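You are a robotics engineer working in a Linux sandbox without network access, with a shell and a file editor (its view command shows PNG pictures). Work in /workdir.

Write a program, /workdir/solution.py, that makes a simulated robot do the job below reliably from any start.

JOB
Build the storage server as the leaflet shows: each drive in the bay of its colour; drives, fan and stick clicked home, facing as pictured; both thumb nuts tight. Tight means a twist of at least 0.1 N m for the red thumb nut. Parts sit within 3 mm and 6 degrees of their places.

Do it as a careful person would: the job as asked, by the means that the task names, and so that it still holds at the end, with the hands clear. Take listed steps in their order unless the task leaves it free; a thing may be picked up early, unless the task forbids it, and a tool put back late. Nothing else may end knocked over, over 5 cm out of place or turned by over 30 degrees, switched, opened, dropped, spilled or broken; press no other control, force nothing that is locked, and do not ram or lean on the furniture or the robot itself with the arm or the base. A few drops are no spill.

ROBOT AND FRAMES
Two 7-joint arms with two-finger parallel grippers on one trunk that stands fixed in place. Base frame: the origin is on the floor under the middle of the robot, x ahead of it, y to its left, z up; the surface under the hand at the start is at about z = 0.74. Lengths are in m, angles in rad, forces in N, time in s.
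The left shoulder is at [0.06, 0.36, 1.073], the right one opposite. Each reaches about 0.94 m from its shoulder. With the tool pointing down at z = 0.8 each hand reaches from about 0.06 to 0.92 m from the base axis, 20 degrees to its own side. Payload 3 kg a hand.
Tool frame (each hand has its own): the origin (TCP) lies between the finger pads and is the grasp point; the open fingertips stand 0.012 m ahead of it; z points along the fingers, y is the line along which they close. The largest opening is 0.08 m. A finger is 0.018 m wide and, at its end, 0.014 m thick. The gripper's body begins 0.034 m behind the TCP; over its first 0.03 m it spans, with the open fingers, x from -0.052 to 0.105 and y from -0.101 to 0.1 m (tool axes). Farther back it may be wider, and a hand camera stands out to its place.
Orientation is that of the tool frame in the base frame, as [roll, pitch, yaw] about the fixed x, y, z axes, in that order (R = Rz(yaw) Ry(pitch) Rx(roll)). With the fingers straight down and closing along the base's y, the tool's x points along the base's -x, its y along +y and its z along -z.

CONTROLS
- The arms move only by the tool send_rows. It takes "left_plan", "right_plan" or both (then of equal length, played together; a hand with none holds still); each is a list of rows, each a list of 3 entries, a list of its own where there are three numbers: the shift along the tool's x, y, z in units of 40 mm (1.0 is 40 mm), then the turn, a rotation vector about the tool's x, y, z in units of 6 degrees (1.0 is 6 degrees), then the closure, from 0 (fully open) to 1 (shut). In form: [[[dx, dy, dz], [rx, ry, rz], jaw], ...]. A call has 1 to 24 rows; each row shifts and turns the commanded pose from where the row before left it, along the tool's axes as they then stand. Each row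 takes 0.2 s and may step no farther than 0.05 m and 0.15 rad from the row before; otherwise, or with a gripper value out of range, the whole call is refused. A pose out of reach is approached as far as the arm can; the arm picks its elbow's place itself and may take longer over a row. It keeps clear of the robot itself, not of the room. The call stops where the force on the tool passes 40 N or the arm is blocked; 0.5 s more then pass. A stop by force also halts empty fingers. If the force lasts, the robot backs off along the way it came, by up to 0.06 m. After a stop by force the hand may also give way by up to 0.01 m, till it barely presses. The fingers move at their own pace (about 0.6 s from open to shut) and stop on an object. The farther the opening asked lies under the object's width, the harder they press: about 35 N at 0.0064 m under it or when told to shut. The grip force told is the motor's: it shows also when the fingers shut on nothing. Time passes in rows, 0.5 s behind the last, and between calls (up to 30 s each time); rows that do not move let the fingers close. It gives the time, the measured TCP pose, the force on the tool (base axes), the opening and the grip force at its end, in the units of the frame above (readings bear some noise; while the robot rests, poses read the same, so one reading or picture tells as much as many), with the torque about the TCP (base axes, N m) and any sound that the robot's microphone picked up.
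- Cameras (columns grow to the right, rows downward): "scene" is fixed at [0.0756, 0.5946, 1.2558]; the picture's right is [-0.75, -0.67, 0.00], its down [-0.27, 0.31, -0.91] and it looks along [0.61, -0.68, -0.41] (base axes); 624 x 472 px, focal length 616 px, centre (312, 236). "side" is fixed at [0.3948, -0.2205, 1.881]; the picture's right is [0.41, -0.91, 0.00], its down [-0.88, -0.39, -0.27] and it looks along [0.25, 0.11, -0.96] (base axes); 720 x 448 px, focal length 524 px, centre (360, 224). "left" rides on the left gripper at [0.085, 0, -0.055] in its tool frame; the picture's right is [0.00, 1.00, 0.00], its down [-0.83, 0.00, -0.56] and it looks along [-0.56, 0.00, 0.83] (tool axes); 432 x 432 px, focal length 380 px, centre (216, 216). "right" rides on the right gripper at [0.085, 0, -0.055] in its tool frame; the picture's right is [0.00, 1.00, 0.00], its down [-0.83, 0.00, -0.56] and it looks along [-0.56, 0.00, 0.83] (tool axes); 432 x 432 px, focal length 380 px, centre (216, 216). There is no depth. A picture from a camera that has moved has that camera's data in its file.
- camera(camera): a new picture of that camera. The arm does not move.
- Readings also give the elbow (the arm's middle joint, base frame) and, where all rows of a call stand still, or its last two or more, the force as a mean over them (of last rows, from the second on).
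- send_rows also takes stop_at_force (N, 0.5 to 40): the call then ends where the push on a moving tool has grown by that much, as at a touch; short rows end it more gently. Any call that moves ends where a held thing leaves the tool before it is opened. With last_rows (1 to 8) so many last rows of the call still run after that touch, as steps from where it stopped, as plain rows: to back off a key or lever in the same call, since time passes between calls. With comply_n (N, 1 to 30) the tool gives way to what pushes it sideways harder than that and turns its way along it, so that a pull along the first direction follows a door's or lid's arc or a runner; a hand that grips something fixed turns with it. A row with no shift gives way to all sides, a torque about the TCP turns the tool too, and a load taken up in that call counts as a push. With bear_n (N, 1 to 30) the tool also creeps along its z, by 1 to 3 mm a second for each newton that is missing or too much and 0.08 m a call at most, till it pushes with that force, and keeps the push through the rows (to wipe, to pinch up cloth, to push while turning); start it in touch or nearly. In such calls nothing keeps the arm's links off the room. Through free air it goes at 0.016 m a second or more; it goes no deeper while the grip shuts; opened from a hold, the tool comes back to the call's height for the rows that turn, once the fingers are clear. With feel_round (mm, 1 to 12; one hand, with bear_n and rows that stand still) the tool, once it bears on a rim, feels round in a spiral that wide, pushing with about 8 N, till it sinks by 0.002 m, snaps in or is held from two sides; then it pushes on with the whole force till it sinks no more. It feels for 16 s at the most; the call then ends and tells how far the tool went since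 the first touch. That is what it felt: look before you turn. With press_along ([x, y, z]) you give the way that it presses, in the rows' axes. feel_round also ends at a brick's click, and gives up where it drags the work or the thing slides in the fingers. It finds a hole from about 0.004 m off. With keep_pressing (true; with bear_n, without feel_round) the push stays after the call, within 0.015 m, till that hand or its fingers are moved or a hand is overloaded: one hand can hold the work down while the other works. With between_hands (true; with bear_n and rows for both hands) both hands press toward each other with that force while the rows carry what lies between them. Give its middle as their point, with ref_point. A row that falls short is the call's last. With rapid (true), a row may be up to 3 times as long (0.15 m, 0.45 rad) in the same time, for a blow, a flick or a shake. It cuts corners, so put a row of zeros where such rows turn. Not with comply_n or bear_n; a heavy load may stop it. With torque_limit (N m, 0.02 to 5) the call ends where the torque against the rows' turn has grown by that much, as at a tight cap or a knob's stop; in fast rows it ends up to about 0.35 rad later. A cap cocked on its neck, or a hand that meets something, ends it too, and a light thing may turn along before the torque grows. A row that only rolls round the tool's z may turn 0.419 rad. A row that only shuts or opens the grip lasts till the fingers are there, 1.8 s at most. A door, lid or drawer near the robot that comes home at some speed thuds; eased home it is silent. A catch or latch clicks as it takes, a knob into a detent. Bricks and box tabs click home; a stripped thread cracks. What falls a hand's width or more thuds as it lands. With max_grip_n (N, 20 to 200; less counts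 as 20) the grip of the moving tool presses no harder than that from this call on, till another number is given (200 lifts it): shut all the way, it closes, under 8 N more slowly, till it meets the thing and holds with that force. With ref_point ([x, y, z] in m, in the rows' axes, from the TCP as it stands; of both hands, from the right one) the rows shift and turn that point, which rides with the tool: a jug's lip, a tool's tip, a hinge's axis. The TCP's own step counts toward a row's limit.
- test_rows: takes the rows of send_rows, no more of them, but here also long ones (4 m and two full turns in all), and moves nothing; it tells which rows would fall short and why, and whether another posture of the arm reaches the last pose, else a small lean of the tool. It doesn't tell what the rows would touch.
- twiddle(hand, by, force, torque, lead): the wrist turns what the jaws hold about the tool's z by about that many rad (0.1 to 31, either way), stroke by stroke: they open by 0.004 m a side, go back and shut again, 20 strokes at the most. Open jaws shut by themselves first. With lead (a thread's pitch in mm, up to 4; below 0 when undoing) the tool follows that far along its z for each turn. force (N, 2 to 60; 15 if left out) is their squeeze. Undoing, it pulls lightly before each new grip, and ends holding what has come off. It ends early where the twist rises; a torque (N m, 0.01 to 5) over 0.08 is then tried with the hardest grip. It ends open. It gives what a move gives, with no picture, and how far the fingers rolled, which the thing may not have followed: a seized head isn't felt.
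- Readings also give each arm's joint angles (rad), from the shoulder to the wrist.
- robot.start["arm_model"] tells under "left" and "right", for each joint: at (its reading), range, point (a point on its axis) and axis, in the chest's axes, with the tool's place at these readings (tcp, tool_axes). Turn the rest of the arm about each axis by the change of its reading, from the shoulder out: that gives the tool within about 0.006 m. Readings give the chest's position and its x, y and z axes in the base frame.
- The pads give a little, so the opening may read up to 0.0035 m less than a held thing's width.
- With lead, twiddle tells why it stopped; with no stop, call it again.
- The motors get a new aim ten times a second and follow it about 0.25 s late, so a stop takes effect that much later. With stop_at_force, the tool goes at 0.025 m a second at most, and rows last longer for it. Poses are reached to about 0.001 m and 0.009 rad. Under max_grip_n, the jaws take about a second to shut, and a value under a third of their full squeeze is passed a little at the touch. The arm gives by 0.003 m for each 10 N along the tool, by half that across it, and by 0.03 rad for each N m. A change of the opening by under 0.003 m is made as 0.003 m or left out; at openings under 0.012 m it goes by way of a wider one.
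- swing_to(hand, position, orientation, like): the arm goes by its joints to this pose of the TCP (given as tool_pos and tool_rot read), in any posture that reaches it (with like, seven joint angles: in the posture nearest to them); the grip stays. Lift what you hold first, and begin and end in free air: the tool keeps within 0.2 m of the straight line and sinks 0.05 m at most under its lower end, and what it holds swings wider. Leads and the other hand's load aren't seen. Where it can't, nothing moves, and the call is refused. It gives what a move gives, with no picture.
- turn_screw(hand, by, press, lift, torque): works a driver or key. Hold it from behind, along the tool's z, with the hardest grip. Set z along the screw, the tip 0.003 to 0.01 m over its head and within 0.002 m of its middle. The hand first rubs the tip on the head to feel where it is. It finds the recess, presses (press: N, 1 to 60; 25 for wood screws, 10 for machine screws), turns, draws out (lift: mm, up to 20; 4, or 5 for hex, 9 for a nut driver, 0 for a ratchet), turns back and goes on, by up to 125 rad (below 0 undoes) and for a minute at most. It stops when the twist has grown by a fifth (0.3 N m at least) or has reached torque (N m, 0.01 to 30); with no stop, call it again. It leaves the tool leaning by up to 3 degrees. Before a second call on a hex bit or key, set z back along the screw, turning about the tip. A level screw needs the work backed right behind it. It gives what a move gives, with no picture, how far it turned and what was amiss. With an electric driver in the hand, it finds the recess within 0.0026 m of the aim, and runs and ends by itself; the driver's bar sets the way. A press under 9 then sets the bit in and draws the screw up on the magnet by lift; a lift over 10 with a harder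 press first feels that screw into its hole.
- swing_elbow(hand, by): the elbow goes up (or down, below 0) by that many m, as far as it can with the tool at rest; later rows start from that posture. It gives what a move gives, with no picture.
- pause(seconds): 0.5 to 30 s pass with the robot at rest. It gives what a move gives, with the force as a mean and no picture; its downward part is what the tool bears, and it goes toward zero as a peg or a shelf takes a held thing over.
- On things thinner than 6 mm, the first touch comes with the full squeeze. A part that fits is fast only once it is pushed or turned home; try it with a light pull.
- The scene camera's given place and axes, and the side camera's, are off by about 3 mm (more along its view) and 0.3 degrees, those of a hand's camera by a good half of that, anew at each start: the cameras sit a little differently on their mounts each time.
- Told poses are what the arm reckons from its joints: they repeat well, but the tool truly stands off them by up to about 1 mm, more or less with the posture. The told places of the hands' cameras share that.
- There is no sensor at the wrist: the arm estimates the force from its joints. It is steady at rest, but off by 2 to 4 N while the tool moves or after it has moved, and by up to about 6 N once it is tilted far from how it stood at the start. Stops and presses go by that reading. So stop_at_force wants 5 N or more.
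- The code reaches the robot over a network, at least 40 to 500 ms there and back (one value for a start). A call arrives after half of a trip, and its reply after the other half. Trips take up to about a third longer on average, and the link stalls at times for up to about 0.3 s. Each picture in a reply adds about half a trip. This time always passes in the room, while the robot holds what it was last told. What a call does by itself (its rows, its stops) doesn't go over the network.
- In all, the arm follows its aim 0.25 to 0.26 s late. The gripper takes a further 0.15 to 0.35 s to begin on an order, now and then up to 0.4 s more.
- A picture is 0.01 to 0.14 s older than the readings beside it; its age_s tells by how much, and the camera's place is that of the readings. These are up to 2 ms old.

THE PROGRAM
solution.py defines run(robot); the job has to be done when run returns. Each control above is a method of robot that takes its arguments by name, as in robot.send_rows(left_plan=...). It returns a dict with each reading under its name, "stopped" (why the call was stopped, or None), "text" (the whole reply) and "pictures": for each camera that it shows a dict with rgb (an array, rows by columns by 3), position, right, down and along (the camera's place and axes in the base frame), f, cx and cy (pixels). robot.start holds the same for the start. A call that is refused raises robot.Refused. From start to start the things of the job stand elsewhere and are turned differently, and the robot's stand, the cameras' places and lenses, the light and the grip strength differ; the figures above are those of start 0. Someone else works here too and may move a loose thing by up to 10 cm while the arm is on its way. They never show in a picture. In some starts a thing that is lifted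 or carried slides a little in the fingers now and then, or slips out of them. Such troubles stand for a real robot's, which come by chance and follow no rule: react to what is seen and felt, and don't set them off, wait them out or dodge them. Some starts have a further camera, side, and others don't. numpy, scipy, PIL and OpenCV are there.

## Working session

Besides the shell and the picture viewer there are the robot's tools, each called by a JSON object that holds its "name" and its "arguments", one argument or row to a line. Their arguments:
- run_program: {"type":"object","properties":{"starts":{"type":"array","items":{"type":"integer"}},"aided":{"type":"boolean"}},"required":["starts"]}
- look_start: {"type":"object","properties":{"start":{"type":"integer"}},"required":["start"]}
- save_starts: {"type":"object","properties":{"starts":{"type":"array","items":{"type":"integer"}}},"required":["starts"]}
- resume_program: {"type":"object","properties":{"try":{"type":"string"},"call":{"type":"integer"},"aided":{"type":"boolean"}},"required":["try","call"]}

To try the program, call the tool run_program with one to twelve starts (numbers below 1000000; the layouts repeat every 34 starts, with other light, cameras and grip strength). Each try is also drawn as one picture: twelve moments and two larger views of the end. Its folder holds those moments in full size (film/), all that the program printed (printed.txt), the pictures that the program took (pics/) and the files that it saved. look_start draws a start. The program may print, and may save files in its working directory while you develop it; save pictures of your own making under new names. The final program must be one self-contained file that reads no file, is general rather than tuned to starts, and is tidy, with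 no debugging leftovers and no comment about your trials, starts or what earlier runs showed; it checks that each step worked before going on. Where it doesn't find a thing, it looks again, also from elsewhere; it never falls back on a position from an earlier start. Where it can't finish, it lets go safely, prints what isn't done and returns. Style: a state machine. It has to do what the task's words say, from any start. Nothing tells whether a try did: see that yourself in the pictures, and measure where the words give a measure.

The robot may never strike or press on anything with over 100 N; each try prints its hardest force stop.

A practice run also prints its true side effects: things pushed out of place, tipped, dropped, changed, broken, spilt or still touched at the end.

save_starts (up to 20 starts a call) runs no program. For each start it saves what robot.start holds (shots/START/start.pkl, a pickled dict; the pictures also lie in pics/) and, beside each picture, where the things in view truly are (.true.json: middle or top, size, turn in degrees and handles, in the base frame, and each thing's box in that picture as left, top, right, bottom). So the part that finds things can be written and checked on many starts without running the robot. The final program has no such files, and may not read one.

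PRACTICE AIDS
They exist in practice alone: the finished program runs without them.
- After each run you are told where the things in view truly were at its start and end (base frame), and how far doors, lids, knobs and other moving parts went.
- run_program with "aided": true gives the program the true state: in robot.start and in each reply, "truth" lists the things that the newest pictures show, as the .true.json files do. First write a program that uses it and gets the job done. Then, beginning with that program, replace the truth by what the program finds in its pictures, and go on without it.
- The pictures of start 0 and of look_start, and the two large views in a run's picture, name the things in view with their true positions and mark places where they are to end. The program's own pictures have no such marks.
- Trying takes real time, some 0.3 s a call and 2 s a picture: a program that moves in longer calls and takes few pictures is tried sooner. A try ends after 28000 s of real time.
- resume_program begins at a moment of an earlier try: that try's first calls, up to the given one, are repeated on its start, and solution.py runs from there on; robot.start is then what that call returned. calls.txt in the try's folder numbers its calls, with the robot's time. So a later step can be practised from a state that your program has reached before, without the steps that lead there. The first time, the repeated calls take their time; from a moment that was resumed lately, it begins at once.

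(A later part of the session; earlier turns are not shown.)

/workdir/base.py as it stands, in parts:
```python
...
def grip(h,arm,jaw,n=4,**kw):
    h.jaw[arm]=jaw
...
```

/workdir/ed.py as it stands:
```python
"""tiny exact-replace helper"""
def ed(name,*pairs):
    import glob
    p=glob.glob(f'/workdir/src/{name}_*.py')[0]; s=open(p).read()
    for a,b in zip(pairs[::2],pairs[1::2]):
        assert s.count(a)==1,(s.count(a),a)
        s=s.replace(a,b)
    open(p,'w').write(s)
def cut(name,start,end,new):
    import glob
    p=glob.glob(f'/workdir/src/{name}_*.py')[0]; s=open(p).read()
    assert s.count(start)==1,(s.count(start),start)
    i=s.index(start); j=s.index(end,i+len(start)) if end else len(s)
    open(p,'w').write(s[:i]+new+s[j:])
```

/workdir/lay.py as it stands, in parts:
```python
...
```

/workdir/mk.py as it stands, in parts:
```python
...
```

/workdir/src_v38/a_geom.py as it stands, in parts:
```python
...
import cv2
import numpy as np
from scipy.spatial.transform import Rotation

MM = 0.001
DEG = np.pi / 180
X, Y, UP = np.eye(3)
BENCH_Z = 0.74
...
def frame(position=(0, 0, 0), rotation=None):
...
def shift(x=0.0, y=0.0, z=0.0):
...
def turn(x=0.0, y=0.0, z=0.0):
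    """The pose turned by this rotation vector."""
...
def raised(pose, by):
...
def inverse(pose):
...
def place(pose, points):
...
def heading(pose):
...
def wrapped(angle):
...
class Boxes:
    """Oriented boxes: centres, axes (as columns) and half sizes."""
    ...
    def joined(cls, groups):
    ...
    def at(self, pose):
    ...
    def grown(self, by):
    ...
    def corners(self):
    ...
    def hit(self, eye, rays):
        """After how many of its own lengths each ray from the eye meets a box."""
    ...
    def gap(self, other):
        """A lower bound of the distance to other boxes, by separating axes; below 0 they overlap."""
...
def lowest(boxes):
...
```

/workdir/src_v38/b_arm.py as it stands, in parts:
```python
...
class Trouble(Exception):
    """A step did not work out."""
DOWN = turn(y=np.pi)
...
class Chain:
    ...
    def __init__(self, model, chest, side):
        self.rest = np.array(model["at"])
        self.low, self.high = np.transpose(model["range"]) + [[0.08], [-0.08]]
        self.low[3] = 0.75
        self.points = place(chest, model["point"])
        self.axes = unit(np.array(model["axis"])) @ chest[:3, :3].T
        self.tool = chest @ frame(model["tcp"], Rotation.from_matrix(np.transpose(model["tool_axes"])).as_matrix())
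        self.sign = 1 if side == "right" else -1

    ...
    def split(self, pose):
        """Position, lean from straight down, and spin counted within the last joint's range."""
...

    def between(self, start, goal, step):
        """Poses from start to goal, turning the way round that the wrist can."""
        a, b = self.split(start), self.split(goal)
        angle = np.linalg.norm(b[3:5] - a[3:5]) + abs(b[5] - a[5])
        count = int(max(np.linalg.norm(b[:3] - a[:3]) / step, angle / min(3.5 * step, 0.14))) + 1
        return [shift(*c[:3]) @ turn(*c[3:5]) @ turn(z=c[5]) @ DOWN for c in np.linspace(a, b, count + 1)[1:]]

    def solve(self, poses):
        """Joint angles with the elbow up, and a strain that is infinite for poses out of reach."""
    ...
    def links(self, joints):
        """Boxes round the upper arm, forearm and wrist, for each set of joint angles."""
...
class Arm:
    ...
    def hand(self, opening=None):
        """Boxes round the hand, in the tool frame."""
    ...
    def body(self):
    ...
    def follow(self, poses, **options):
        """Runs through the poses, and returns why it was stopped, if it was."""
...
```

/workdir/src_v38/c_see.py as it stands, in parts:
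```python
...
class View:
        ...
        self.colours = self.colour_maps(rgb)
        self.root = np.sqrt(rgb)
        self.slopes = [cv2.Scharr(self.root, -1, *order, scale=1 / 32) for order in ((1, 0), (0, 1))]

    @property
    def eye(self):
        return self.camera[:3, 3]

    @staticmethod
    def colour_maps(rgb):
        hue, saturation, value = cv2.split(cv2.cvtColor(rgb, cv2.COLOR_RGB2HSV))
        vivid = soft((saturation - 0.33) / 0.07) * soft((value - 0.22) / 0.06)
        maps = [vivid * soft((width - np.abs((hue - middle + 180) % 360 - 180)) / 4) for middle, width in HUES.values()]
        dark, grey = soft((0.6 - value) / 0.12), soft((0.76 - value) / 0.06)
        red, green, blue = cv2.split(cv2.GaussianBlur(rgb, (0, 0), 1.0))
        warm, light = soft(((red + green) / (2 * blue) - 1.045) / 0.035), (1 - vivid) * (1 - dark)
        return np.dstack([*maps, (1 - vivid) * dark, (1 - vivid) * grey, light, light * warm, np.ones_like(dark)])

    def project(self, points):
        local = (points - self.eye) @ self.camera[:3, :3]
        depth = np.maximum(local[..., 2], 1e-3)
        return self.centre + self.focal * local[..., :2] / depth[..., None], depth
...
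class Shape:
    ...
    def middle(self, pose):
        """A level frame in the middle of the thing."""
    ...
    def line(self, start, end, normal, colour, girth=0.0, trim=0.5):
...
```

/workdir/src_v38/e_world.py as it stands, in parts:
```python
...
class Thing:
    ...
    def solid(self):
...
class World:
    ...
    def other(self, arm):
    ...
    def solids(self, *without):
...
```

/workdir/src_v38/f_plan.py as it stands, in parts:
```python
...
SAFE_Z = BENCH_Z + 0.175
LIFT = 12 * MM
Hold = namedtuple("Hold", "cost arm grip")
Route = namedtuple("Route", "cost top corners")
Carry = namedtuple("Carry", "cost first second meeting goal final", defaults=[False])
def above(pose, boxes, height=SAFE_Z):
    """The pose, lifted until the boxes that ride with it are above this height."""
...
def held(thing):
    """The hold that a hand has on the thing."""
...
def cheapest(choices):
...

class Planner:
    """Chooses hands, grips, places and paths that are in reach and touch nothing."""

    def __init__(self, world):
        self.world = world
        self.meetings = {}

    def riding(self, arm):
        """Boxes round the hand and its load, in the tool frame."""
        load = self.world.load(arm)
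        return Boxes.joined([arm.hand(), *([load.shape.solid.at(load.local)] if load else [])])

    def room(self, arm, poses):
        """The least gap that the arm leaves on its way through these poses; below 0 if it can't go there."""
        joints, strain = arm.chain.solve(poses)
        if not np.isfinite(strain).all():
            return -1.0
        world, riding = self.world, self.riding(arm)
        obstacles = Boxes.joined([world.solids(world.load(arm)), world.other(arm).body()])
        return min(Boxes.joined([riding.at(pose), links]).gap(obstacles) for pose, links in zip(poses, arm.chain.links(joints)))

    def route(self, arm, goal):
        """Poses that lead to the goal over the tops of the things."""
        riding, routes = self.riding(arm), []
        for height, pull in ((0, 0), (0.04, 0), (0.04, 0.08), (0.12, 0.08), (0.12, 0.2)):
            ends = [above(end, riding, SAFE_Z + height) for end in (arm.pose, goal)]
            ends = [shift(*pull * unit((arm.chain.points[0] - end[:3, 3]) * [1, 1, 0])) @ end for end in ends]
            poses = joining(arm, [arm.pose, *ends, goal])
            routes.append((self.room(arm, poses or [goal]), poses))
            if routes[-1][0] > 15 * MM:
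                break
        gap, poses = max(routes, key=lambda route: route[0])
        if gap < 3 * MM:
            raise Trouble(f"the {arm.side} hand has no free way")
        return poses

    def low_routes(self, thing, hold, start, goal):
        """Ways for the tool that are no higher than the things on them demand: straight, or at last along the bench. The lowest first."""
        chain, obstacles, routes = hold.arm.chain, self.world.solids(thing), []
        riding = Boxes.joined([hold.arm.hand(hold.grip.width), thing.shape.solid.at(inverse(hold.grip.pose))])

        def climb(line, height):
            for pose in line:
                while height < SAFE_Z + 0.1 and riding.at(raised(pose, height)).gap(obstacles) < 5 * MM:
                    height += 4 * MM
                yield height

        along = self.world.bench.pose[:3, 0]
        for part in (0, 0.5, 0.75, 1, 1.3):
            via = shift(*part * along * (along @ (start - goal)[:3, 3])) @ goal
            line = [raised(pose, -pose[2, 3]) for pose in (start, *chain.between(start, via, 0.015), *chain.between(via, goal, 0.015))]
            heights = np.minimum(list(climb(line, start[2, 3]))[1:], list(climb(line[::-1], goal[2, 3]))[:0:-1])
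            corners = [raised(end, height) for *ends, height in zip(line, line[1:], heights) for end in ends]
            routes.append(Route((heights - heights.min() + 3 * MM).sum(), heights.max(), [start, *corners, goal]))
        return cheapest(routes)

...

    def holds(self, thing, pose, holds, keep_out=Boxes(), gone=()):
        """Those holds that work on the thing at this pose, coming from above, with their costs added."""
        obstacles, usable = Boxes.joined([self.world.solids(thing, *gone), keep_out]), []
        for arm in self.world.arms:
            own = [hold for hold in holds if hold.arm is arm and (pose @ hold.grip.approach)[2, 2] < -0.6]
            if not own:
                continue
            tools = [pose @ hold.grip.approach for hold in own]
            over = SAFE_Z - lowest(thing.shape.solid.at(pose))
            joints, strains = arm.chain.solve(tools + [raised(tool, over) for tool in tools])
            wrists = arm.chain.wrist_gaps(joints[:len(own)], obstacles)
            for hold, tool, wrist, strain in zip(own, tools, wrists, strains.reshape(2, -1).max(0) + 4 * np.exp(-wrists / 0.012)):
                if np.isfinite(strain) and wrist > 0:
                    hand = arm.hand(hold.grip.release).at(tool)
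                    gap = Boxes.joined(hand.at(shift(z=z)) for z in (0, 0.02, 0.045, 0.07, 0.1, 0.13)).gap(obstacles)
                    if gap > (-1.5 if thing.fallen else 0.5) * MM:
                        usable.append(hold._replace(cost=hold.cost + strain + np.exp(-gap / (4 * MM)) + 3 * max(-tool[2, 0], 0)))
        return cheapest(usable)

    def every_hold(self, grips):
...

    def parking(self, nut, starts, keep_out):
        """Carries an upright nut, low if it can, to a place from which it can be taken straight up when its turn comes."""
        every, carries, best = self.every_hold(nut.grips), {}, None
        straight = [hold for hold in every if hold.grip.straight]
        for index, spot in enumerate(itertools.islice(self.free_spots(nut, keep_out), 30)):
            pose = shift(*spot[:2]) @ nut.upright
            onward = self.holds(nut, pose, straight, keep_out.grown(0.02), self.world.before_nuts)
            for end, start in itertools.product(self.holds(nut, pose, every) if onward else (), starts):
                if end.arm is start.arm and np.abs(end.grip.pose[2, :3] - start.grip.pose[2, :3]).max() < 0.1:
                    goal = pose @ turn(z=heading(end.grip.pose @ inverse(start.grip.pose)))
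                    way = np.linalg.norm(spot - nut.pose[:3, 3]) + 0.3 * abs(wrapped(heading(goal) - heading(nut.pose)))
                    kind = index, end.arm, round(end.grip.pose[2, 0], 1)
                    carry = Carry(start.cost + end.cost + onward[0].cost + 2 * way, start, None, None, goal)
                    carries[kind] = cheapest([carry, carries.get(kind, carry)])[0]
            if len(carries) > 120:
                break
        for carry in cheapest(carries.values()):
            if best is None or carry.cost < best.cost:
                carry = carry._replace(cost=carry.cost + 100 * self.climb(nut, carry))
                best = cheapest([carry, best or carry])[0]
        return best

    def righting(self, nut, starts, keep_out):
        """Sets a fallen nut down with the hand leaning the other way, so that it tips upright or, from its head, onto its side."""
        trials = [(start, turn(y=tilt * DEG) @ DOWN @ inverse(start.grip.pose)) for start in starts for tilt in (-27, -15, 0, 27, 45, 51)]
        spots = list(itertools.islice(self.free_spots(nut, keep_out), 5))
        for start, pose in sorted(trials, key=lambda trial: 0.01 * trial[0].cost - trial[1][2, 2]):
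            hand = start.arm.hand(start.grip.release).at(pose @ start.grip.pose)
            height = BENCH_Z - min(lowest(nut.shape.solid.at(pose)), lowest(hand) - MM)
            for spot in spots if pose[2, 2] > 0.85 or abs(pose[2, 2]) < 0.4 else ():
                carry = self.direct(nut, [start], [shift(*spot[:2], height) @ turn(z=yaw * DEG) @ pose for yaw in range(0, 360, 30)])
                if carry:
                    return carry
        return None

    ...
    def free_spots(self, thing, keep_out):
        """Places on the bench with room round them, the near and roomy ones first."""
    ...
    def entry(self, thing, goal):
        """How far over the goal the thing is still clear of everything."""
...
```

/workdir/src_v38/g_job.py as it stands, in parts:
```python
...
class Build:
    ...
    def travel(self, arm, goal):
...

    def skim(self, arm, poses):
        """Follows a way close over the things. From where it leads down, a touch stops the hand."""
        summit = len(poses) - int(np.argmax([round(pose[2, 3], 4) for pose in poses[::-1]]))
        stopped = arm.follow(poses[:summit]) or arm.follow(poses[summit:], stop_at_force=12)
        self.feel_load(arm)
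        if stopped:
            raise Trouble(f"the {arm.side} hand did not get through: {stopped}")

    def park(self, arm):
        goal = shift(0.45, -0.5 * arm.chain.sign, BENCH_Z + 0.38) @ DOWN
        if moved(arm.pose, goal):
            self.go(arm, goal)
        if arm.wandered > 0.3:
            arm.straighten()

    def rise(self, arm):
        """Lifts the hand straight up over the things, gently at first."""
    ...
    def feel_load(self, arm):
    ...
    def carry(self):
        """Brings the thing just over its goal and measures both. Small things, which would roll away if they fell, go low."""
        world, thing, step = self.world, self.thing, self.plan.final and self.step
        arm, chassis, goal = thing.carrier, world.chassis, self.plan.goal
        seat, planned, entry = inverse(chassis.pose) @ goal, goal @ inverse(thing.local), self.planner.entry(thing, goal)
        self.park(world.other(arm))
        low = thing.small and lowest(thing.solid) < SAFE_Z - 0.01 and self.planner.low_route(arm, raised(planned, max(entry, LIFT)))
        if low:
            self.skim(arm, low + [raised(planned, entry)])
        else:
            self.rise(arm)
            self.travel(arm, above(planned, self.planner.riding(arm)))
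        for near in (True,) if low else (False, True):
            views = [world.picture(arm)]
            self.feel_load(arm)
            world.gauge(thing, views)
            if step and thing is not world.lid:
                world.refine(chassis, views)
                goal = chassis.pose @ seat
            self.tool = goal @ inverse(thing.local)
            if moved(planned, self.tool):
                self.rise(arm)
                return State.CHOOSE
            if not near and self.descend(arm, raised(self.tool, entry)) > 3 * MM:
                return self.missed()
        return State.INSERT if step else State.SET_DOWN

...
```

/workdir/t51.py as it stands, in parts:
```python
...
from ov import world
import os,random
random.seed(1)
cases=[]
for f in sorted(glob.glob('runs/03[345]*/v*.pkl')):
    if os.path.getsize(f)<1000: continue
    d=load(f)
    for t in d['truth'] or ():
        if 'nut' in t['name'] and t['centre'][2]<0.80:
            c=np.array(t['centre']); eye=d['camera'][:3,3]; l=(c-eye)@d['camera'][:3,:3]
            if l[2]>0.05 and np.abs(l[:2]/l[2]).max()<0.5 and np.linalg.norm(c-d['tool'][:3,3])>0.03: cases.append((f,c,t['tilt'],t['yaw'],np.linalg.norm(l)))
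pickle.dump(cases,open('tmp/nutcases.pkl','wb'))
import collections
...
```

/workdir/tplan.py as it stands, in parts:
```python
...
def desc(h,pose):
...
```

```bash
cd /workdir && cat tplan.py tp.sh L.sh t61.py; cp -r src src_v38
```

```text
"""offline planner test on true layouts"""
from dev import *
import lay
class R:
    class Refused(Exception): pass
def setup(s):
    r=R(); r.start=load(f'shots/{s}/start.pkl'); b=Build(r); w=b.world; T=lay.things(s)
    g=lambda n:[t for t in T if t['name']==n]
    o=np.array(g('blue taped drive')[0]['centre'])[:2]-[0.61,0.208]
    F=turn(z=FACING); at=lambda x,y,z=0:shift(x+o[0],y+o[1],BENCH_Z+z)@F
    w.bench.put(at(0.511,-0.1)); w.rack.put(at(0.61,0.1845)); w.panel_rack.put(at(0.61,-0.37))
    for p,y in zip(w.panels,PANEL_SLOTS): p.put(w.panel_rack.pose@shift(0,y*MM,PLATE))
    def fromtruth(th,t,rest): th.put(shift(*t['centre'][:2])@turn(z=t['yaw']*DEG)@rest)
    fromtruth(w.chassis,g('server chassis')[0],w.chassis.rests[0]); fromtruth(w.lid,g('server lid')[0],w.lid.rests[0])
    for d,c in zip(w.drives,BAYS): fromtruth(d,g(c+' taped drive')[0],d.rests[0])
    fromtruth(w.filter,g('dust filter')[0],w.filter.rests[0]); fromtruth(w.stick,g('purple boot stick')[0],w.stick.rests[0])
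    for n,t in zip(w.nuts,g('red thumb nut')): fromtruth(n,t,n.rests[0])
    t=g('server fan')[0]; fromtruth(w.fan,t,w.fan.rests[int(t['tilt']<45)]); w.fan.put(raised(w.fan.pose,t['centre'][2]-w.fan.shape.middle(w.fan.pose)[2,3]+0.0005))
    x=max([0.845+o[0]]+[th.solid.corners()[...,0].max()+0.02 for th in (w.chassis,w.fan,*w.nuts) if -0.3<th.pose[1,3]-o[1]<0.2])
    w.leaflet.put(shift(x,-0.04+o[1],BENCH_Z)@F)
    return b
def desc(h,pose):
    t=pose@h.grip.pose
    return f"{h.arm.side[0]}{np.arccos(-t[2,2])/DEG:.0f}{'v' if t[2,0]<-0.1 else ''}{'!%.1f'%h.cost if h.cost>2.5 else ''}"
if __name__=='__main__':
  for s in map(int,sys.argv[1:]):
    b=setup(s); w=b.world; out=f'{s}: '; t0=time.time()
    try:
      for k in range(30):
        st=b.choose()
        if st is State.FINISH: break
        if st is State.SLIDE:
            h,poses=b.planner.slide_hold(b.plan); out+=f'slide {desc(h,poses[0])} {len(poses)}/{len(b.plan)} |'; w.chassis.put(poses[-1]); continue
        if st is State.DRAG:
            h,way=b.plan; b.thing.put(shift(*way)@b.thing.pose); out+=f'drag {b.thing.name} {desc(h,b.thing.pose)} {way.round(2)}|'; continue
        c=b.plan; th=b.thing
        if th.carrier is None: out+=f"{th.name.split()[0][:4]} {desc(c.first,th.pose)}"
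        if c.second:
            out+=f">{c.second.arm.side[0]}"; th.carrier,th.local=c.second.arm,inverse(c.second.grip.pose); c.second.arm.width=c.second.grip.width; continue
        if th.small and th.carrier is None:
            a=c.first.arm; a.exact=raised(th.pose@c.first.grip.pose,0.012); th.carrier,th.local=a,inverse(c.first.grip.pose); w.link.readings[a.side+'_finger_gap']=0.0176
            keep={k:w.link.readings[w.other(a).side+k] for k in ('_tool_pos','_joint angles')}
            o=w.other(a); pk=shift(0.45,-0.5*o.chain.sign,BENCH_Z+0.38)@DOWN; o.exact=pk; w.link.readings[o.side+'_joint angles']=o.chain.solve([pk])[0][0]
            a.width=0.0176; r=b.planner.low_route(a,raised(c.goal@c.first.grip.pose,max(LIFT,b.planner.entry(th,c.goal))))
            if r:
                z=np.array([(p@th.local)[2,3]-BENCH_Z for p in r])*1000; dt=np.full(len(r),0.2)
                out+=f" z{z.max():.0f} {dt[:np.argmax(z>45) if z.max()>45 else None].sum():.0f}/{dt.sum():.0f}s"
            else: out+=' HIGH'
            a.exact=o.exact=None; th.carrier=None; w.link.readings[a.side+'_finger_gap']=0.08
        if th.carrier: out+=f" {desc(c.first,c.goal)}"
        out+=('' if c.final else f" R({c.goal[0,3]:.2f},{c.goal[1,3]:.2f})")+'|'
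        th.put(raised(c.goal,-b.step.short if c.final else 0),w.chassis if c.final else None)
        if c.final: b.step.done=True
    except Trouble as e: out+=f' TROUBLE {e}'
    print(out,f'{time.time()-t0:.0f}s',flush=True)
export OMP_NUM_THREADS=1 OPENBLAS_NUM_THREADS=1
python tplan.py $(seq 0 2 33) > tmp/p0.txt 2>&1 & python tplan.py $(seq 1 2 33) > tmp/p1.txt 2>&1; wait; cat tmp/p0.txt tmp/p1.txt | sort -n | sed 's/|blue/|b/;s/|gree/|g/;s/|yell/|y/;s/|red/|r/;s/thum/nut/g;s/TROUBLE/!!/'
#!/bin/bash
# L.sh RUN LINEFROM LINETO [width]
sed -n "$2,$3p" runs/$1*/log.txt | sed "s/{'stop_at_force': \([0-9]*\)}/f\1/; s/stopped in row \([0-9]*\) ([a-z]* hand): the force on the tool ch[a-z]* by/STOP\1/; s/ as much as was asked.*got//; s/; the commanded pose is now the measured one//; s/, 'press_along': \[[^]]*\]//; s/ [0-9.]*s$//; s/|\? \?hardest press of base, trunk or arm so far: [0-9]* N//; s/  */ /g; s/\[ /[/g" | grep -v "picture [lr]" | cut -c1-${4:-170}
"""t61.py RUN SN name views : locate + plan offline"""
from rs import *
from tg import truth_of
def show(b,s):
    c=b.plan; th=b.thing
    if s in (State.PICK,State.CARRY,State.HAND_OVER):
        g=c.first.grip
        print(s.name,th.name,'seat' if c.final else 'relay',c.first.arm.side,f'cost{c.first.cost:.1f} w{g.width*1000:.0f} at',(g.pose[:3,3]*1000).round(),g.pose[:3,2].round(1),'tool',P(th.pose@g.pose),'goal',c.goal is not None and P(c.goal),f"via {P(c.meeting)} tool{P(c.meeting@c.second.grip.pose)}" if c.second else '')
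    else: print(s.name,th.name)
if __name__=='__main__':
    run,n,name=sys.argv[1:4]; b=restore(run,int(n)); w=b.world; th=next(t for t in w.things if t.name==name and t.fallen)
    if len(sys.argv)>4:
        views=[getview(run,n) for n in sys.argv[4].split(',')]; t=time.time(); print(w.locate(th,views),P(th.pose),truth_of(views,name)['centre'],th.shape.middle(th.pose)[:3,3],time.time()-t)
    t=time.time(); print(len(b.planner.grasps(th)),'grasps'); show(b,b.choose()); print(time.time()-t)
```

```bash
cd /workdir && cat > tmp/e1.py <<'EOF'
from ed import *
ed('a','import numpy as np\n','import numpy as np\nfrom scipy.sparse import csr_matrix\nfrom scipy.sparse.csgraph import dijkstra\n')
ed('b','''    def between(self, start, goal, step):
''','''    @staticmethod
    def merge(parts):
        return shift(*parts[:3]) @ turn(*parts[3:5]) @ turn(z=parts[5]) @ DOWN

    def between(self, start, goal, step):
''','''[shift(*c[:3]) @ turn(*c[3:5]) @ turn(z=c[5]) @ DOWN for c in np.linspace(a, b, count + 1)[1:]]''','''[self.merge(parts) for parts in np.linspace(a, b, count + 1)[1:]]''',
'self.low[3] = 0.75','self.low[[3, 5]] = 0.75, 0.05')
ed('f','''Route = namedtuple("Route", "cost top corners")''','''Route = namedtuple("Route", "cost poses")''',
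'''class Planner:
''','''def grid(xs, ys):
    return np.stack([*np.meshgrid(xs, ys, indexing="ij"), np.zeros((len(xs), len(ys)))], -1)


def relief(boxes, points, side):
    """The heights of the boxes' tops (side 1) or undersides (side -1) over a grid on the floor."""
    eye = points.mean((0, 1)) + 200 * side * UP
    return eye[2] * (1 - boxes.hit(eye, points.reshape(-1, 3) - eye)).reshape(points.shape[:2])


def cheapest_walk(points, tolls, first, last):
    """The cheapest walk from cell to cell through a stack of grids, as its cost and the points on it."""
    steps = np.array([step for step in itertools.product((0, 1), (-1, 0, 1), (-1, 0, 1)) if any(step)])
    shape, points, tolls = tolls.shape, points.reshape(tolls.size, -1), tolls.ravel()
    neighbours = np.argwhere(np.ones(shape))[:, None] + steps
    inside = ((neighbours >= 0) & (neighbours < shape)).all(2)
    i, j = np.nonzero(inside)[0], np.ravel_multi_index(neighbours[inside].T, shape)
    lengths = np.linalg.norm(points[i] - points[j], axis=1) + 0.1 * MM
    first, last = (np.ravel_multi_index(cell, shape) for cell in (first, last))
    costs, before = dijkstra(csr_matrix((lengths * (tolls[i] + tolls[j]), (i, j))), indices=first, return_predecessors=True)
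    walk = [last]
    while walk[-1] != first:
        walk.append(before[walk[-1]])
    return costs[last], points[walk[::-1]]


class Planner:
''')
cut('f','    def riding(self, arm):','    def route(self, arm, goal):','''    def riding(self, arm):
        """Boxes round the hand and its load, in the tool frame."""
        load = self.world.load(arm)
        return Boxes.joined([arm.hand(), *([load.shape.solid.at(load.local)] if load else [])])

    def room(self, arm, poses):
        """The least gap that the arm leaves on its way through these poses; below 0 if it can't go there."""
        joints, strain = arm.chain.solve(poses)
        if not np.isfinite(strain).all():
            return -1.0
        world, riding = self.world, self.riding(arm)
        obstacles = Boxes.joined([world.solids(world.load(arm)), world.other(arm).body()])
        return min(Boxes.joined([riding.at(pose), links]).gap(obstacles) for pose, links in zip(poses, arm.chain.links(joints)))

''')
cut('f','    def low_routes(self','    def holds(self','''    def clearances(self, thing, hold, xs, ys, turns):
        """For each way that the tool is turned, the heights over a grid at which the hand and the thing, even if it slid, clear all else."""
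        offsets, load = np.arange(-40, 41) * 5 * MM, thing.shape.solid.at(inverse(hold.grip.pose))
        wide = grid(*(np.arange(axis[0] + offsets[0], axis[-1] + offsets[-1] + MM, 5 * MM) for axis in (xs, ys)))
        tops = np.maximum(relief(self.world.solids(thing).grown(4 * MM), wide, 1), BENCH_Z)
        windows = np.lib.stride_tricks.sliding_window_view(tops, (len(offsets),) * 2)[::2, ::2]
        for pose in turns:
            sunk = load.at(raised(pose, -0.2 * np.ptp(load.at(pose).corners()[..., 2])))
            riding = Boxes.joined([hold.arm.hand(hold.grip.width).at(pose), load.at(pose), sunk])
            undersides = relief(riding.grown(6 * MM), grid(offsets, offsets), -1)
            yield (windows[..., undersides < 0.2] - undersides[undersides < 0.2]).max(2)

    def low_route(self, thing, hold, start, goal):
        """The way from over the start to over the goal on which a fall would do the least harm: low, in reach and far from the bench's edge."""
        chain, scale = hold.arm.chain, np.repeat([1, 0.12], 3)
        a, b = chain.split(start), chain.split(goal)
        turns = np.linspace(a, b, int(np.linalg.norm((b - a)[3:]) / 0.3) + 2) * (scale < 1)
        away = np.rint((a - b)[:2] / 0.01).astype(int)
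        corner = np.minimum(away, 0) - 15
        xs, ys = (b[k] + 0.01 * (corner[k] + np.arange(abs(away[k]) + 31)) for k in (0, 1))
        cells = grid(xs, ys)
        points = np.concatenate([cells, 0 * cells], 2) + turns[:, None, None]
        points[..., 2] = list(self.clearances(thing, hold, xs, ys, map(chain.merge, turns)))
        falls = points[..., 2] - points[..., 2].min() + 0.04
        edge = place(inverse(self.world.bench.pose), cells)[..., 1]
        reach = np.linalg.norm((cells - chain.points[0])[..., :2], axis=2)
        tolls = falls ** 2 * (1 + 8 * np.exp(-np.maximum(edge, 0) / 0.04) + np.exp(np.minimum(reach - 0.76, 0.1) / 0.02))
        cost, walk = cheapest_walk(points * scale, tolls, (0, *away - corner), (len(turns) - 1, *-corner))
        walk[0, :2] = a[:2]
        heights = np.minimum(np.maximum.accumulate(np.r_[a[2], walk[:, 2]])[1:], np.maximum.accumulate(np.r_[b[2], walk[::-1, 2]])[:0:-1])
        walk = np.repeat(walk, 2, axis=0)[1:-1]
        walk[:, 2] = np.repeat(np.maximum(heights[1:], heights[:-1]), 2)
        lengths = np.r_[0, np.cumsum(np.linalg.norm(np.diff(walk, axis=0), axis=1))]
        marks = np.linspace(0, lengths[-1], int(lengths[-1] / 0.012) + 2)
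        rows = np.transpose([np.interp(marks, lengths, column) for column in walk.T]) / scale
        return Route(cost, [chain.merge(row) for row in rows])

''')
cut('f','    def parking(self','    def righting(self','''    def parking(self, nut, starts, keep_out):
        """Carries an upright nut, low if it can, to a place from which it can be taken straight up when its turn comes."""
        every, carries = self.every_hold(nut.grips), []
        straight = [hold for hold in every if hold.grip.straight]
        for spot in itertools.islice(self.free_spots(nut, keep_out), 30):
            pose, ways = shift(*spot[:2]) @ nut.upright, []
            onward = self.holds(nut, pose, straight, keep_out.grown(0.02), self.world.before_nuts)
            for end, start in itertools.product(self.holds(nut, pose, every) if onward else (), starts):
                if end.arm is start.arm and np.abs(end.grip.pose[2, :3] - start.grip.pose[2, :3]).max() < 0.1:
                    goal = pose @ turn(z=heading(end.grip.pose @ inverse(start.grip.pose)))
                    spin = abs(wrapped(heading(goal) - heading(nut.pose)))
                    ways.append(Carry(start.cost + end.cost + onward[0].cost + 0.6 * spin, start, None, None, goal))
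            for carry in cheapest(ways)[:1]:
                route = self.low_route(nut, carry.first, *(raised(end @ carry.first.grip.pose, LIFT) for end in (nut.pose, carry.goal)))
                unreachable = not np.isfinite(carry.first.arm.chain.solve(route.poses)[1]).all()
                carries.append(carry._replace(cost=carry.cost + 600 * route.cost + 20 * unreachable))
            if len(carries) > 7:
                break
        return next(iter(cheapest(carries)), None)

''')
cut('g','    def skim(self','    def park(self','''    def skim(self, thing, goal):
        """Carries the thing close over the others until the tool is over the goal, if there is such a way. Returns whether it did."""
        arm = thing.carrier
        poses = self.planner.low_route(thing, held(thing), arm.pose, goal).poses
        if self.planner.room(arm, poses) < 2 * MM:
            return False
        poses = [arm.pose, *arm.chain.between(arm.pose, poses[0], 0.012), *poses[1:]]
        summit = len(poses) - int(np.argmax([round(pose[2, 3], 4) for pose in poses[::-1]]))
        stopped = arm.follow(poses[1:summit]) or arm.follow(poses[summit:], stop_at_force=12)
        self.feel_load(arm)
        if stopped:
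            raise Trouble(f"the {arm.side} hand did not get through: {stopped}")
        return True

''')
ed('g','''"""Brings the thing just over its goal and measures both. Small things, which would roll away if they fell, go low."""''','''"""Brings the thing just over its goal and measures both. Panels, whose tilt in the fingers can't be seen, go high."""''',
'''        low = thing.small and lowest(thing.solid) < SAFE_Z - 0.01 and self.planner.low_route(arm, raised(planned, max(entry, LIFT)))
        if low:
            self.skim(arm, low + [raised(planned, entry)])
        else:
            self.rise(arm)
            self.travel(arm, above(planned, self.planner.riding(arm)))
        for near in (True,) if low else (False, True):
''','''        if thing in world.panels or not self.skim(thing, raised(planned, entry)):
            self.rise(arm)
            self.travel(arm, above(planned, self.planner.riding(arm)))
        for near in (False, True):
''')
EOF
PYTHONPATH=$PYTHONPATH:. python tmp/e1.py && python mk.py >/dev/null; cat dev.py | head -20
python - <<'EOF'
import re
s=open('/workdir/tplan.py').read()
i=s.index("        if th.small and th.carrier is None:"); j=s.index("        if th.carrier: out+=")
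s=s[:i]+'''        if th not in w.panels:
            a=c.first.arm; was=th.carrier; a.exact=raised(th.pose@c.first.grip.pose,0.012) if not was else meet@c.first.grip.pose; th.carrier,th.local=a,inverse(c.first.grip.pose); w.link.readings[a.side+'_finger_gap']=a.width=c.first.grip.width
            o=w.other(a); pk=shift(0.45,-0.5*o.chain.sign,BENCH_Z+0.38)@DOWN; o.exact=pk; w.link.readings[o.side+'_joint angles']=o.chain.solve([pk])[0][0]
            t1=time.time(); r=b.planner.low_route(th,held(th),a.pose,raised(c.goal@c.first.grip.pose,b.planner.entry(th,c.goal))); room=b.planner.room(a,r.poses); TT.append(time.time()-t1)
            z=np.array([lowest(th.shape.solid.at(p@th.local))-BENCH_Z for p in r.poses])*1000
            out+=f" z{z.max():.0f}/{len(z)}"+(f" HIGH{room*1000:.0f}" if room<0.002 else '')
            if DRAW: draw(w,th,r.poses,z)
            a.exact=o.exact=None; th.carrier=None; w.link.readings[a.side+'_finger_gap']=0.08
            if was: out+=f" {desc(c.first,c.goal)}"
'''+s[j:]
s=s.replace('''out+=f">{c.second.arm.side[0]}";''','''out+=f">{c.second.arm.side[0]}"; meet=c.meeting;''')
s=s.replace("if __name__=='__main__':",'''import os
DRAW=os.environ.get('DRAW'); TT=[]; IM=[]
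def draw(w,th,poses,z):
    xs,ys=np.arange(0.98,0.45,-0.002),np.arange(0.48,-0.55,-0.002)
    t=np.maximum(relief(w.solids(th),grid(xs,ys),1)-BENCH_Z,-0.03); im=cv2.cvtColor(np.uint8(np.clip(60+t*1200,0,255)),cv2.COLOR_GRAY2BGR)
    px=lambda p:(int((0.48-p[1])/0.002),int((0.98-p[0])/0.002))
    for k,(p,h) in enumerate(zip(poses,z)):
        m=th.shape.middle(p@th.local)[:3,3]; col=tuple(int(v) for v in cv2.applyColorMap(np.uint8([[min(h*1.4,255)]]),cv2.COLORMAP_JET)[0,0]); cv2.circle(im,px(m),3,col,-1)
        if k%6==0: cv2.line(im,px(place(p,[0,-.1,-.034])),px(place(p,[0,.1,-.034])),(0,200,200),1)
    cv2.putText(im,f'{th.name} {z.max():.0f}',(5,15),0,0.5,(255,255,255)); IM.append(im)
if __name__=='__main__':''')
s=s.replace("print(out,f'{time.time()-t0:.0f}s',flush=True)","""print(out,f'{time.time()-t0:.0f}s route{max(TT):.1f}s',flush=True); TT.clear()
    if DRAW:
        IM+=[0*IM[0]]*(-len(IM)%3); cv2.imwrite(f'tmp/route{s}.png',np.vstack([np.hstack(IM[k:k+3]) for k in range(0,len(IM),3)])); IM.clear()""")
open('/workdir/tplan.py','w').write(s)
EOF
DRAW=1 python tplan.py 0 5
```

```text
"""offline helpers"""
import glob,pickle,sys,time,json
_src=''.join(open(f).read() for f in sorted(glob.glob('/workdir/src/[a-y]_*.py')))
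exec(compile(_src,'all','exec'))
np.set_printoptions(precision=2,suppress=True,linewidth=180)
def load(f): return pickle.load(open(f,'rb'))
def toolof(p):
    return frame(p['position'],np.transpose([p['right'],p['down'],p['along']]))@inverse(CAMERA)
def mkview(p,offset=(0,0,0),gap=0.08):
    T=toolof(p)
    v=View(p,T@shift(*offset)@CAMERA,finger_boxes(gap).grown(0.002).at(T)); v.rgb=p['rgb']; v.tool=T
    return v
def overlay(v,items,scale=2,gamma=0.7,others=None):
    im=cv2.resize(np.ascontiguousarray(v.rgb[:,:,::-1]),None,fx=scale,fy=scale,interpolation=cv2.INTER_CUBIC)
    im=(255*(im/255.)**gamma).astype(np.uint8)
    allb=Boxes.joined([s.opaque.at(p) for s,p in items]+([others] if others is not None else []))
    for shape,pose in items:
        e=shape.edges
        P=place(pose,e[:,:3]);T=e[:,3:6]@pose[:3,:3].T;N=e[:,6:9]@pose[:3,:3].T
        te=unit(v.eye-P);N=np.where(e[:,10:]>0,te,N);P=P+e[:,10:]*unit(np.cross(T,te))
0: slide r0 80/80 |blue l30 z92/51|gree r15 z92/26|yell l0 z126/44|red l0 z92/25|fan l0>r>l z79/103 l15|dust l0 z76/25|side r0|side r0|lid r0 z160/49|thum r0 z157/36|thum l0 z157/49| TROUBLE no way to take the boot stick 19s route0.3s
5: thum l30 z17/20 R(0.59,0.17)|slide r0 15/15 |thum r36!4.2 z56/78 HIGH-1000 R(0.75,-0.49)|blue l30 z92/51|gree r15 z92/26|yell l0 z126/44|red l0 z92/25|fan l15v>r>l z63/46 l0 R(0.69,0.30)|fan l15 z70/100|dust l0 z76/25|side r0|side r0|lid r30 z160/64|thum r0 z157/37|thum r0 z157/32| TROUBLE no way to take the boot stick 36s route0.4s
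```

```bash
cd /workdir && python - <<'EOF'
from ed import *
ed('b','self.low[[3, 5]] = 0.75, 0.05','self.low[3] = 0.75')
EOF
DRAW=1 python tplan.py 0 5
```

```text
0: slide r0 80/80 |blue l30 z92/51|gree r15 z92/26|yell l0 z126/44|red l0 z92/25|fan l0>r>l z79/103 l15|dust l0 z76/25|side r0|side r0|lid r0 z160/49|thum r0 z157/36|thum l0 z157/49|boot l33 z113/56| 19s route0.3s
5: thum l30 z17/20 R(0.59,0.17)|slide r0 15/15 |thum r36!3.8 z62/102 HIGH-33 R(0.73,-0.57)|blue l30 z92/51|gree r15 z92/26|yell l0 z126/44|red l0 z92/25|fan l30>r>l z63/51 l0 R(0.63,0.30)|fan l15 z70/103|dust l0 z76/25|side r0|side r0|lid r30 z160/65|thum r0 z157/43|thum l0 z157/34|boot l33 z113/56| 36s route0.6s
```

View /workdir/tmp/route5.png

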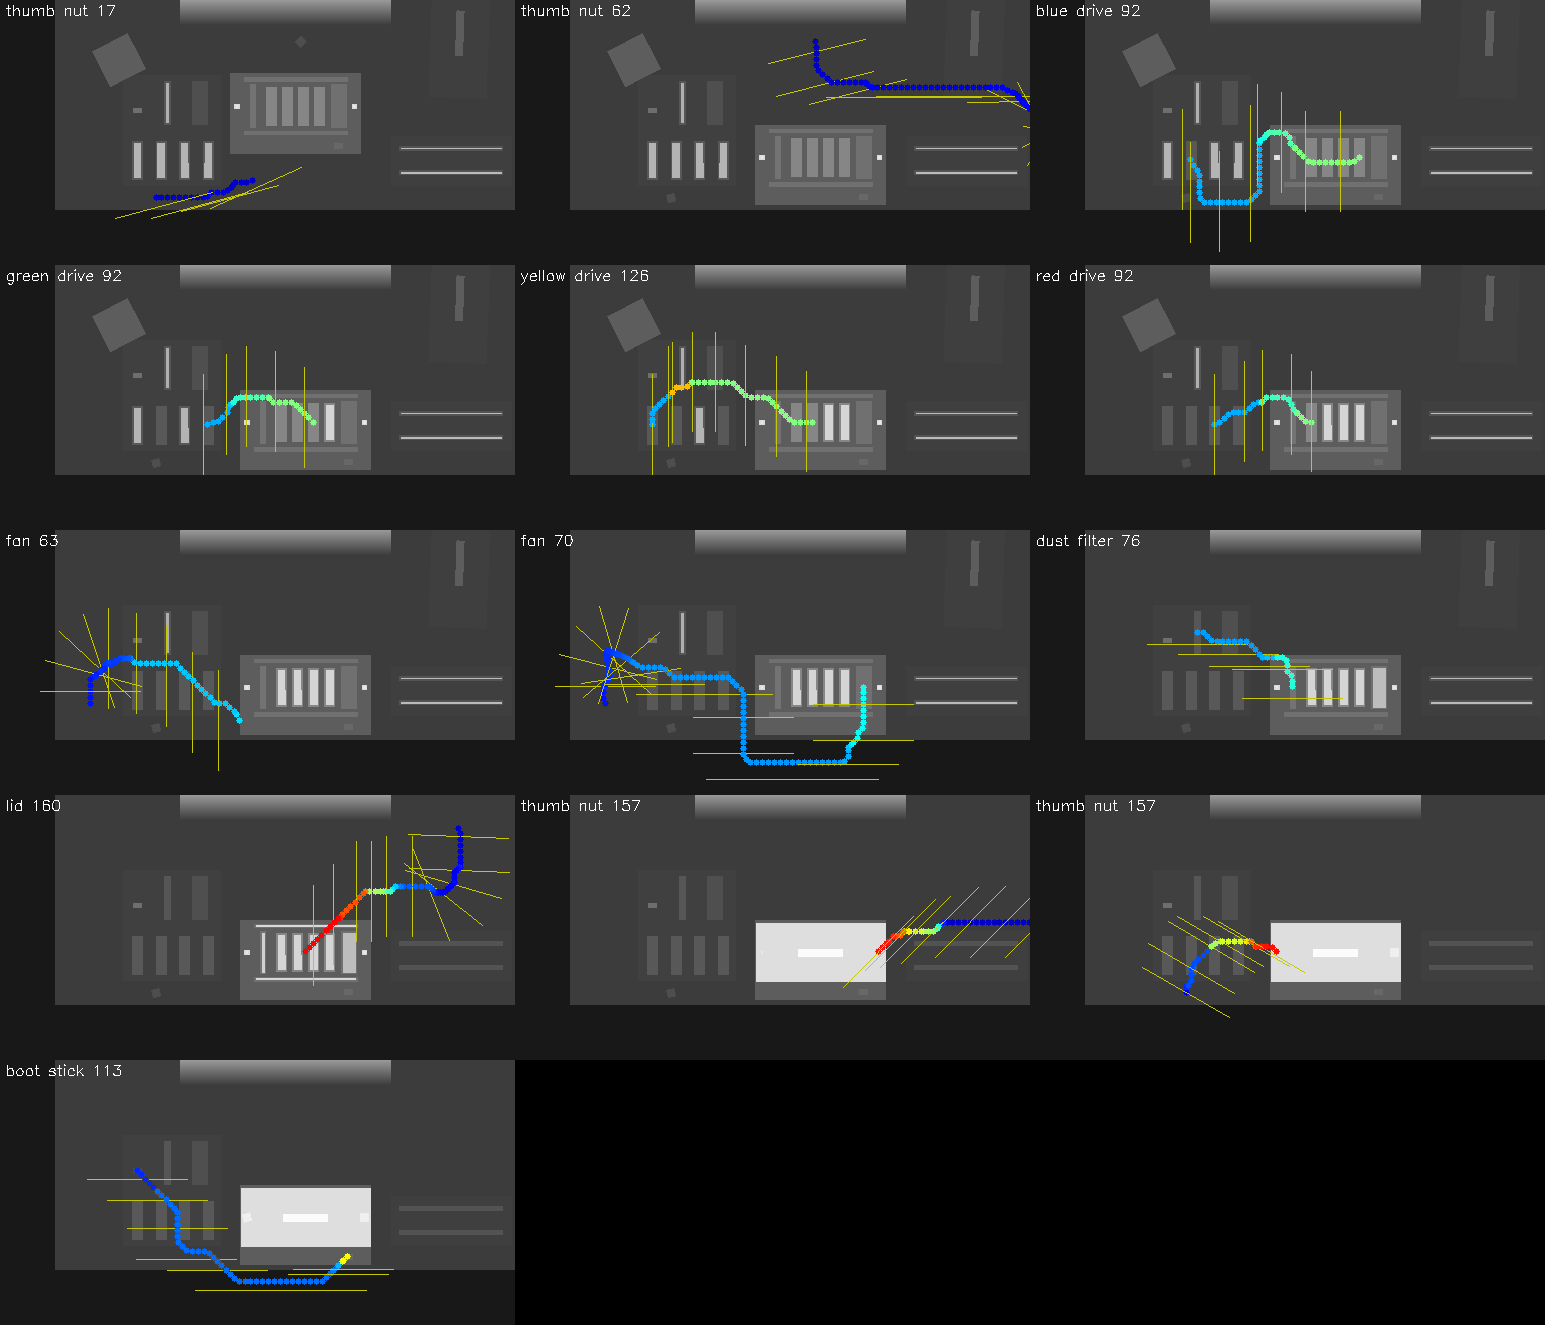

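```bash
cd /workdir && sed -n 1,44p src/d_shapes.py | cut -c1-170; grep -n "class Shape" -A40 src/c_see.py | head -70
```

```text
# ---------------------------------------------------------------- the things

def finger_shape(opening):
    """The edges of both fingers that the hand's own camera sees."""
    lines = [((9, 1.5, 9.2), (9, 14, 9.2)), ((9, 9.3, -6.1), (9, 9.3, 9.2)), ((9, 14.35, -6.1), (9, 14.35, 9.2)),
             ((9, 0, -6.1), (9, 9, -6.1)), ((9, 8.2, -6.1), (-8.4, 8.2, -6.1)), ((-8.4, 0, -6.1), (-8.4, 8, -6.1)),
             ((9, -0.1, -6.1), (9, -0.1, 0.5)), ((9, -0.1, -6.1), (2.5, -0.1, -6.1)),
             ((-8.4, -0.1, -6.1), (-2.5, -0.1, -6.1)), ((9, 16.2, -7), (10, 22.6, -18))]
    shape = Shape()
    for ends, sign in itertools.product(lines, (-1, 1)):
        shape.line(*(np.add(ends, [0, opening / 2 / MM, 0]) * [1, sign, 1]), (0.7, 0, -0.7), "any")
    return shape


DECK = 28
BAYS = {"blue": 48, "green": 16, "yellow": -16, "red": -48}
GROOVE_Y, FAN_X, FILTER_X, POST_X, PORT = 53, 87, -85, 117, (85, -79)
POST_TOP, STUD_TOP, LID_THICKNESS = 132.5, 144, 3
CHASSIS_BASE = Boxes.spanning([(-129, 129), (-93, 65), (0, DECK)])
SERVER = Boxes.spanning([[(-129, 129), (-58, 58), (0, 150)], [(-45, 45), (-8, 8), (150, 161)]])


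def chassis_shape():
    shape = Shape("green")
    shape.box((-130, 130), (-94.2, 65.9), (0, DECK), "light", trim=9)
    for colour, x in BAYS.items():
        shape.pocket(x, 0, (11.1, 38.6), (DECK, 62), 3.3, colour, colour)
    for sign in (-1, 1):
        shape.pocket(0, sign * GROOVE_Y, (103.4, 4.8), (DECK, 44), 2.2, "dark", "dark")
        shape.cylinder(sign * POST_X, 0, (DECK, POST_TOP), 5.4, "light")
        shape.cylinder(sign * POST_X, 0, (POST_TOP, STUD_TOP), 2.4, "light")
    shape.pocket(FAN_X, 0, (15.9, 43.5), (DECK, 44), 3, "dark", "any")
    shape.pocket(FILTER_X, 0, (6.3, 43.5), (DECK, 46), 2.6, "dark", "dark")
    shape.pocket(*PORT, (9.4, 5.65), (DECK, 37), 3.1, "any", "any")
    return shape


def drive_shape(colour):
    """The body with its connector, its tape, its label and its board."""
    shape = Shape(colour, 0.7 * DEG)
    shape.box((-7.5, 7.5), (-35, 35), (10, 100), "light")
    shape.spots = shape.spots[(shape.spots[:, 3] > -0.5) | (shape.spots[:, 2] > 52 * MM)]
96:class Shape:
97-    """A thing's model in its own frame, built from parts given in mm."""
98-
99-    def __init__(self, colour="any", lean=0.15 * DEG):
100-        self.colour, self.lean = colour, lean
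101-        self.solid, self.opaque = Boxes(), Boxes()
102-        self.edges, self.spots = np.zeros((0, 11)), np.zeros((0, 7))
103-
104-    def middle(self, pose):
105-        """A level frame in the middle of the thing."""
106-        corners = self.solid.corners().reshape(-1, 3)
107-        return frame(place(pose, (corners.min(0) + corners.max(0)) / 2))
108-
109-    def doubt(self, distance, askew=False):
110-        """The spread for a thing at rest whose place is known to about this distance."""
111-        size, lean = np.linalg.norm(self.solid.corners()[..., :2], axis=2).max(), 7 * DEG if askew else self.lean
112-        return [distance, distance, min(0.02 * size, 1.2 * MM) + lean * size, lean, lean, min(distance / size, 0.2)]
113-
114-    def upper_spots(self, pose):
115-        """A choice of the coloured spots that do not face down in this pose, in the base frame."""
116-        spots = np.c_[place(pose, self.spots[:, :3]), self.spots[:, 3:6] @ pose[:3, :3].T, self.spots[:, 6]]
117-        spots = spots[(spots[:, 5] > -0.1) & (self.opaque.distance(self.spots[:, :3]) > 0)]
118-        kinds = [spots[spots[:, 6] == kind] for kind in np.unique(spots[:, 6])]
119-        return np.concatenate([kind[np.argsort(np.arange(len(kind)) * 0.618 % 1 - 0.6 * kind[:, 5])[:30]]
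120-                               for kind in kinds if len(kinds) == 1 or COLOURS[int(kind[0, 6])] != "any"])
121-
122-    def add_edges(self, points, tangents, normal, colour, girth=0.0):
123-        """Edge points whose colour lies to the left of the tangent, seen from outside."""
124-        ways = [np.broadcast_to(way, points.shape) for way in (tangents, normal)]
125-        rest = np.tile([COLOURS.index(colour), girth * MM], (len(points), 1))
126-        self.edges = np.r_[self.edges, np.hstack([points * MM, *ways, rest])]
127-
128-    def add_spots(self, points, normal, colour):
129-        self.spots = np.r_[self.spots, np.c_[points * MM, np.tile([*normal, COLOURS.index(colour)], (len(points), 1))]]
130-
131-    def line(self, start, end, normal, colour, girth=0.0, trim=0.5):
132-        way = np.subtract(end, start, dtype=float)
133-        length = np.linalg.norm(way)
134-        if length > 2 * trim + 2:
135-            count = int(1.3 * np.sqrt(length)) + 1
136-            along = trim + (np.arange(count) + 0.5) / count * (length - 2 * trim)
```

```bash
cd /workdir && cat > tmp/e2.py <<'EOF'
from ed import *
cut('f','        falls = points[..., 2] - points','        walk[0, :2] = a[:2]','''        ends = (0, *away - corner), (len(turns) - 1, *-corner)
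        for layer, i, j in ends:
            points[layer, i, j, 2] = points[layer, i - 1:i + 2, j - 1:j + 2, 2].min()
        falls = points[..., 2] - points[..., 2].min() + 0.02
        scatter = 0.01 + 0.3 * thing.shape.solid.half.max() + 0.25 * falls
        to_edge = place(inverse(self.world.bench.pose), cells)[..., 1]
        to_limit = 0.84 - np.linalg.norm((cells - chain.points[0])[..., :2], axis=2)
        tolls = 1.5 * falls + np.exp(-np.maximum(to_edge, 0) / scatter) + np.exp(-to_limit / 0.03)
        cost, walk = cheapest_walk(points * scale, tolls, *ends)
''')
ed('f','600 * route.cost','25 * route.cost')
EOF
PYTHONPATH=$PYTHONPATH:. python tmp/e2.py && DRAW=1 python tplan.py 0 5
```

```text
0: slide r0 80/80 |blue l30 z126/49|gree r15 z92/26|yell l0 z126/44|red l0 z92/24|fan l0>r>l z164/81 l15|dust l0 z76/25|side r0|side r0|lid r0 z160/48|thum r0 z157/27|thum l0 z157/49|boot l33 z55/48| 18s route0.3s
5: thum l30 z21/21 R(0.59,0.17)|slide r0 15/15 |thum r36!3.8 z25/100 HIGH-33 R(0.73,-0.57)|blue l30 z126/49|gree r15 z92/26|yell l0 z126/44|red l0 z92/24|fan l30>r>l z59/49 l0 R(0.63,0.30)|fan l15 z154/96|dust l0 z76/25|side r0|side r0|lid r30 z160/64|thum r0 z157/43|thum l0 z157/33|boot l33 z55/48| 36s route0.6s
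```

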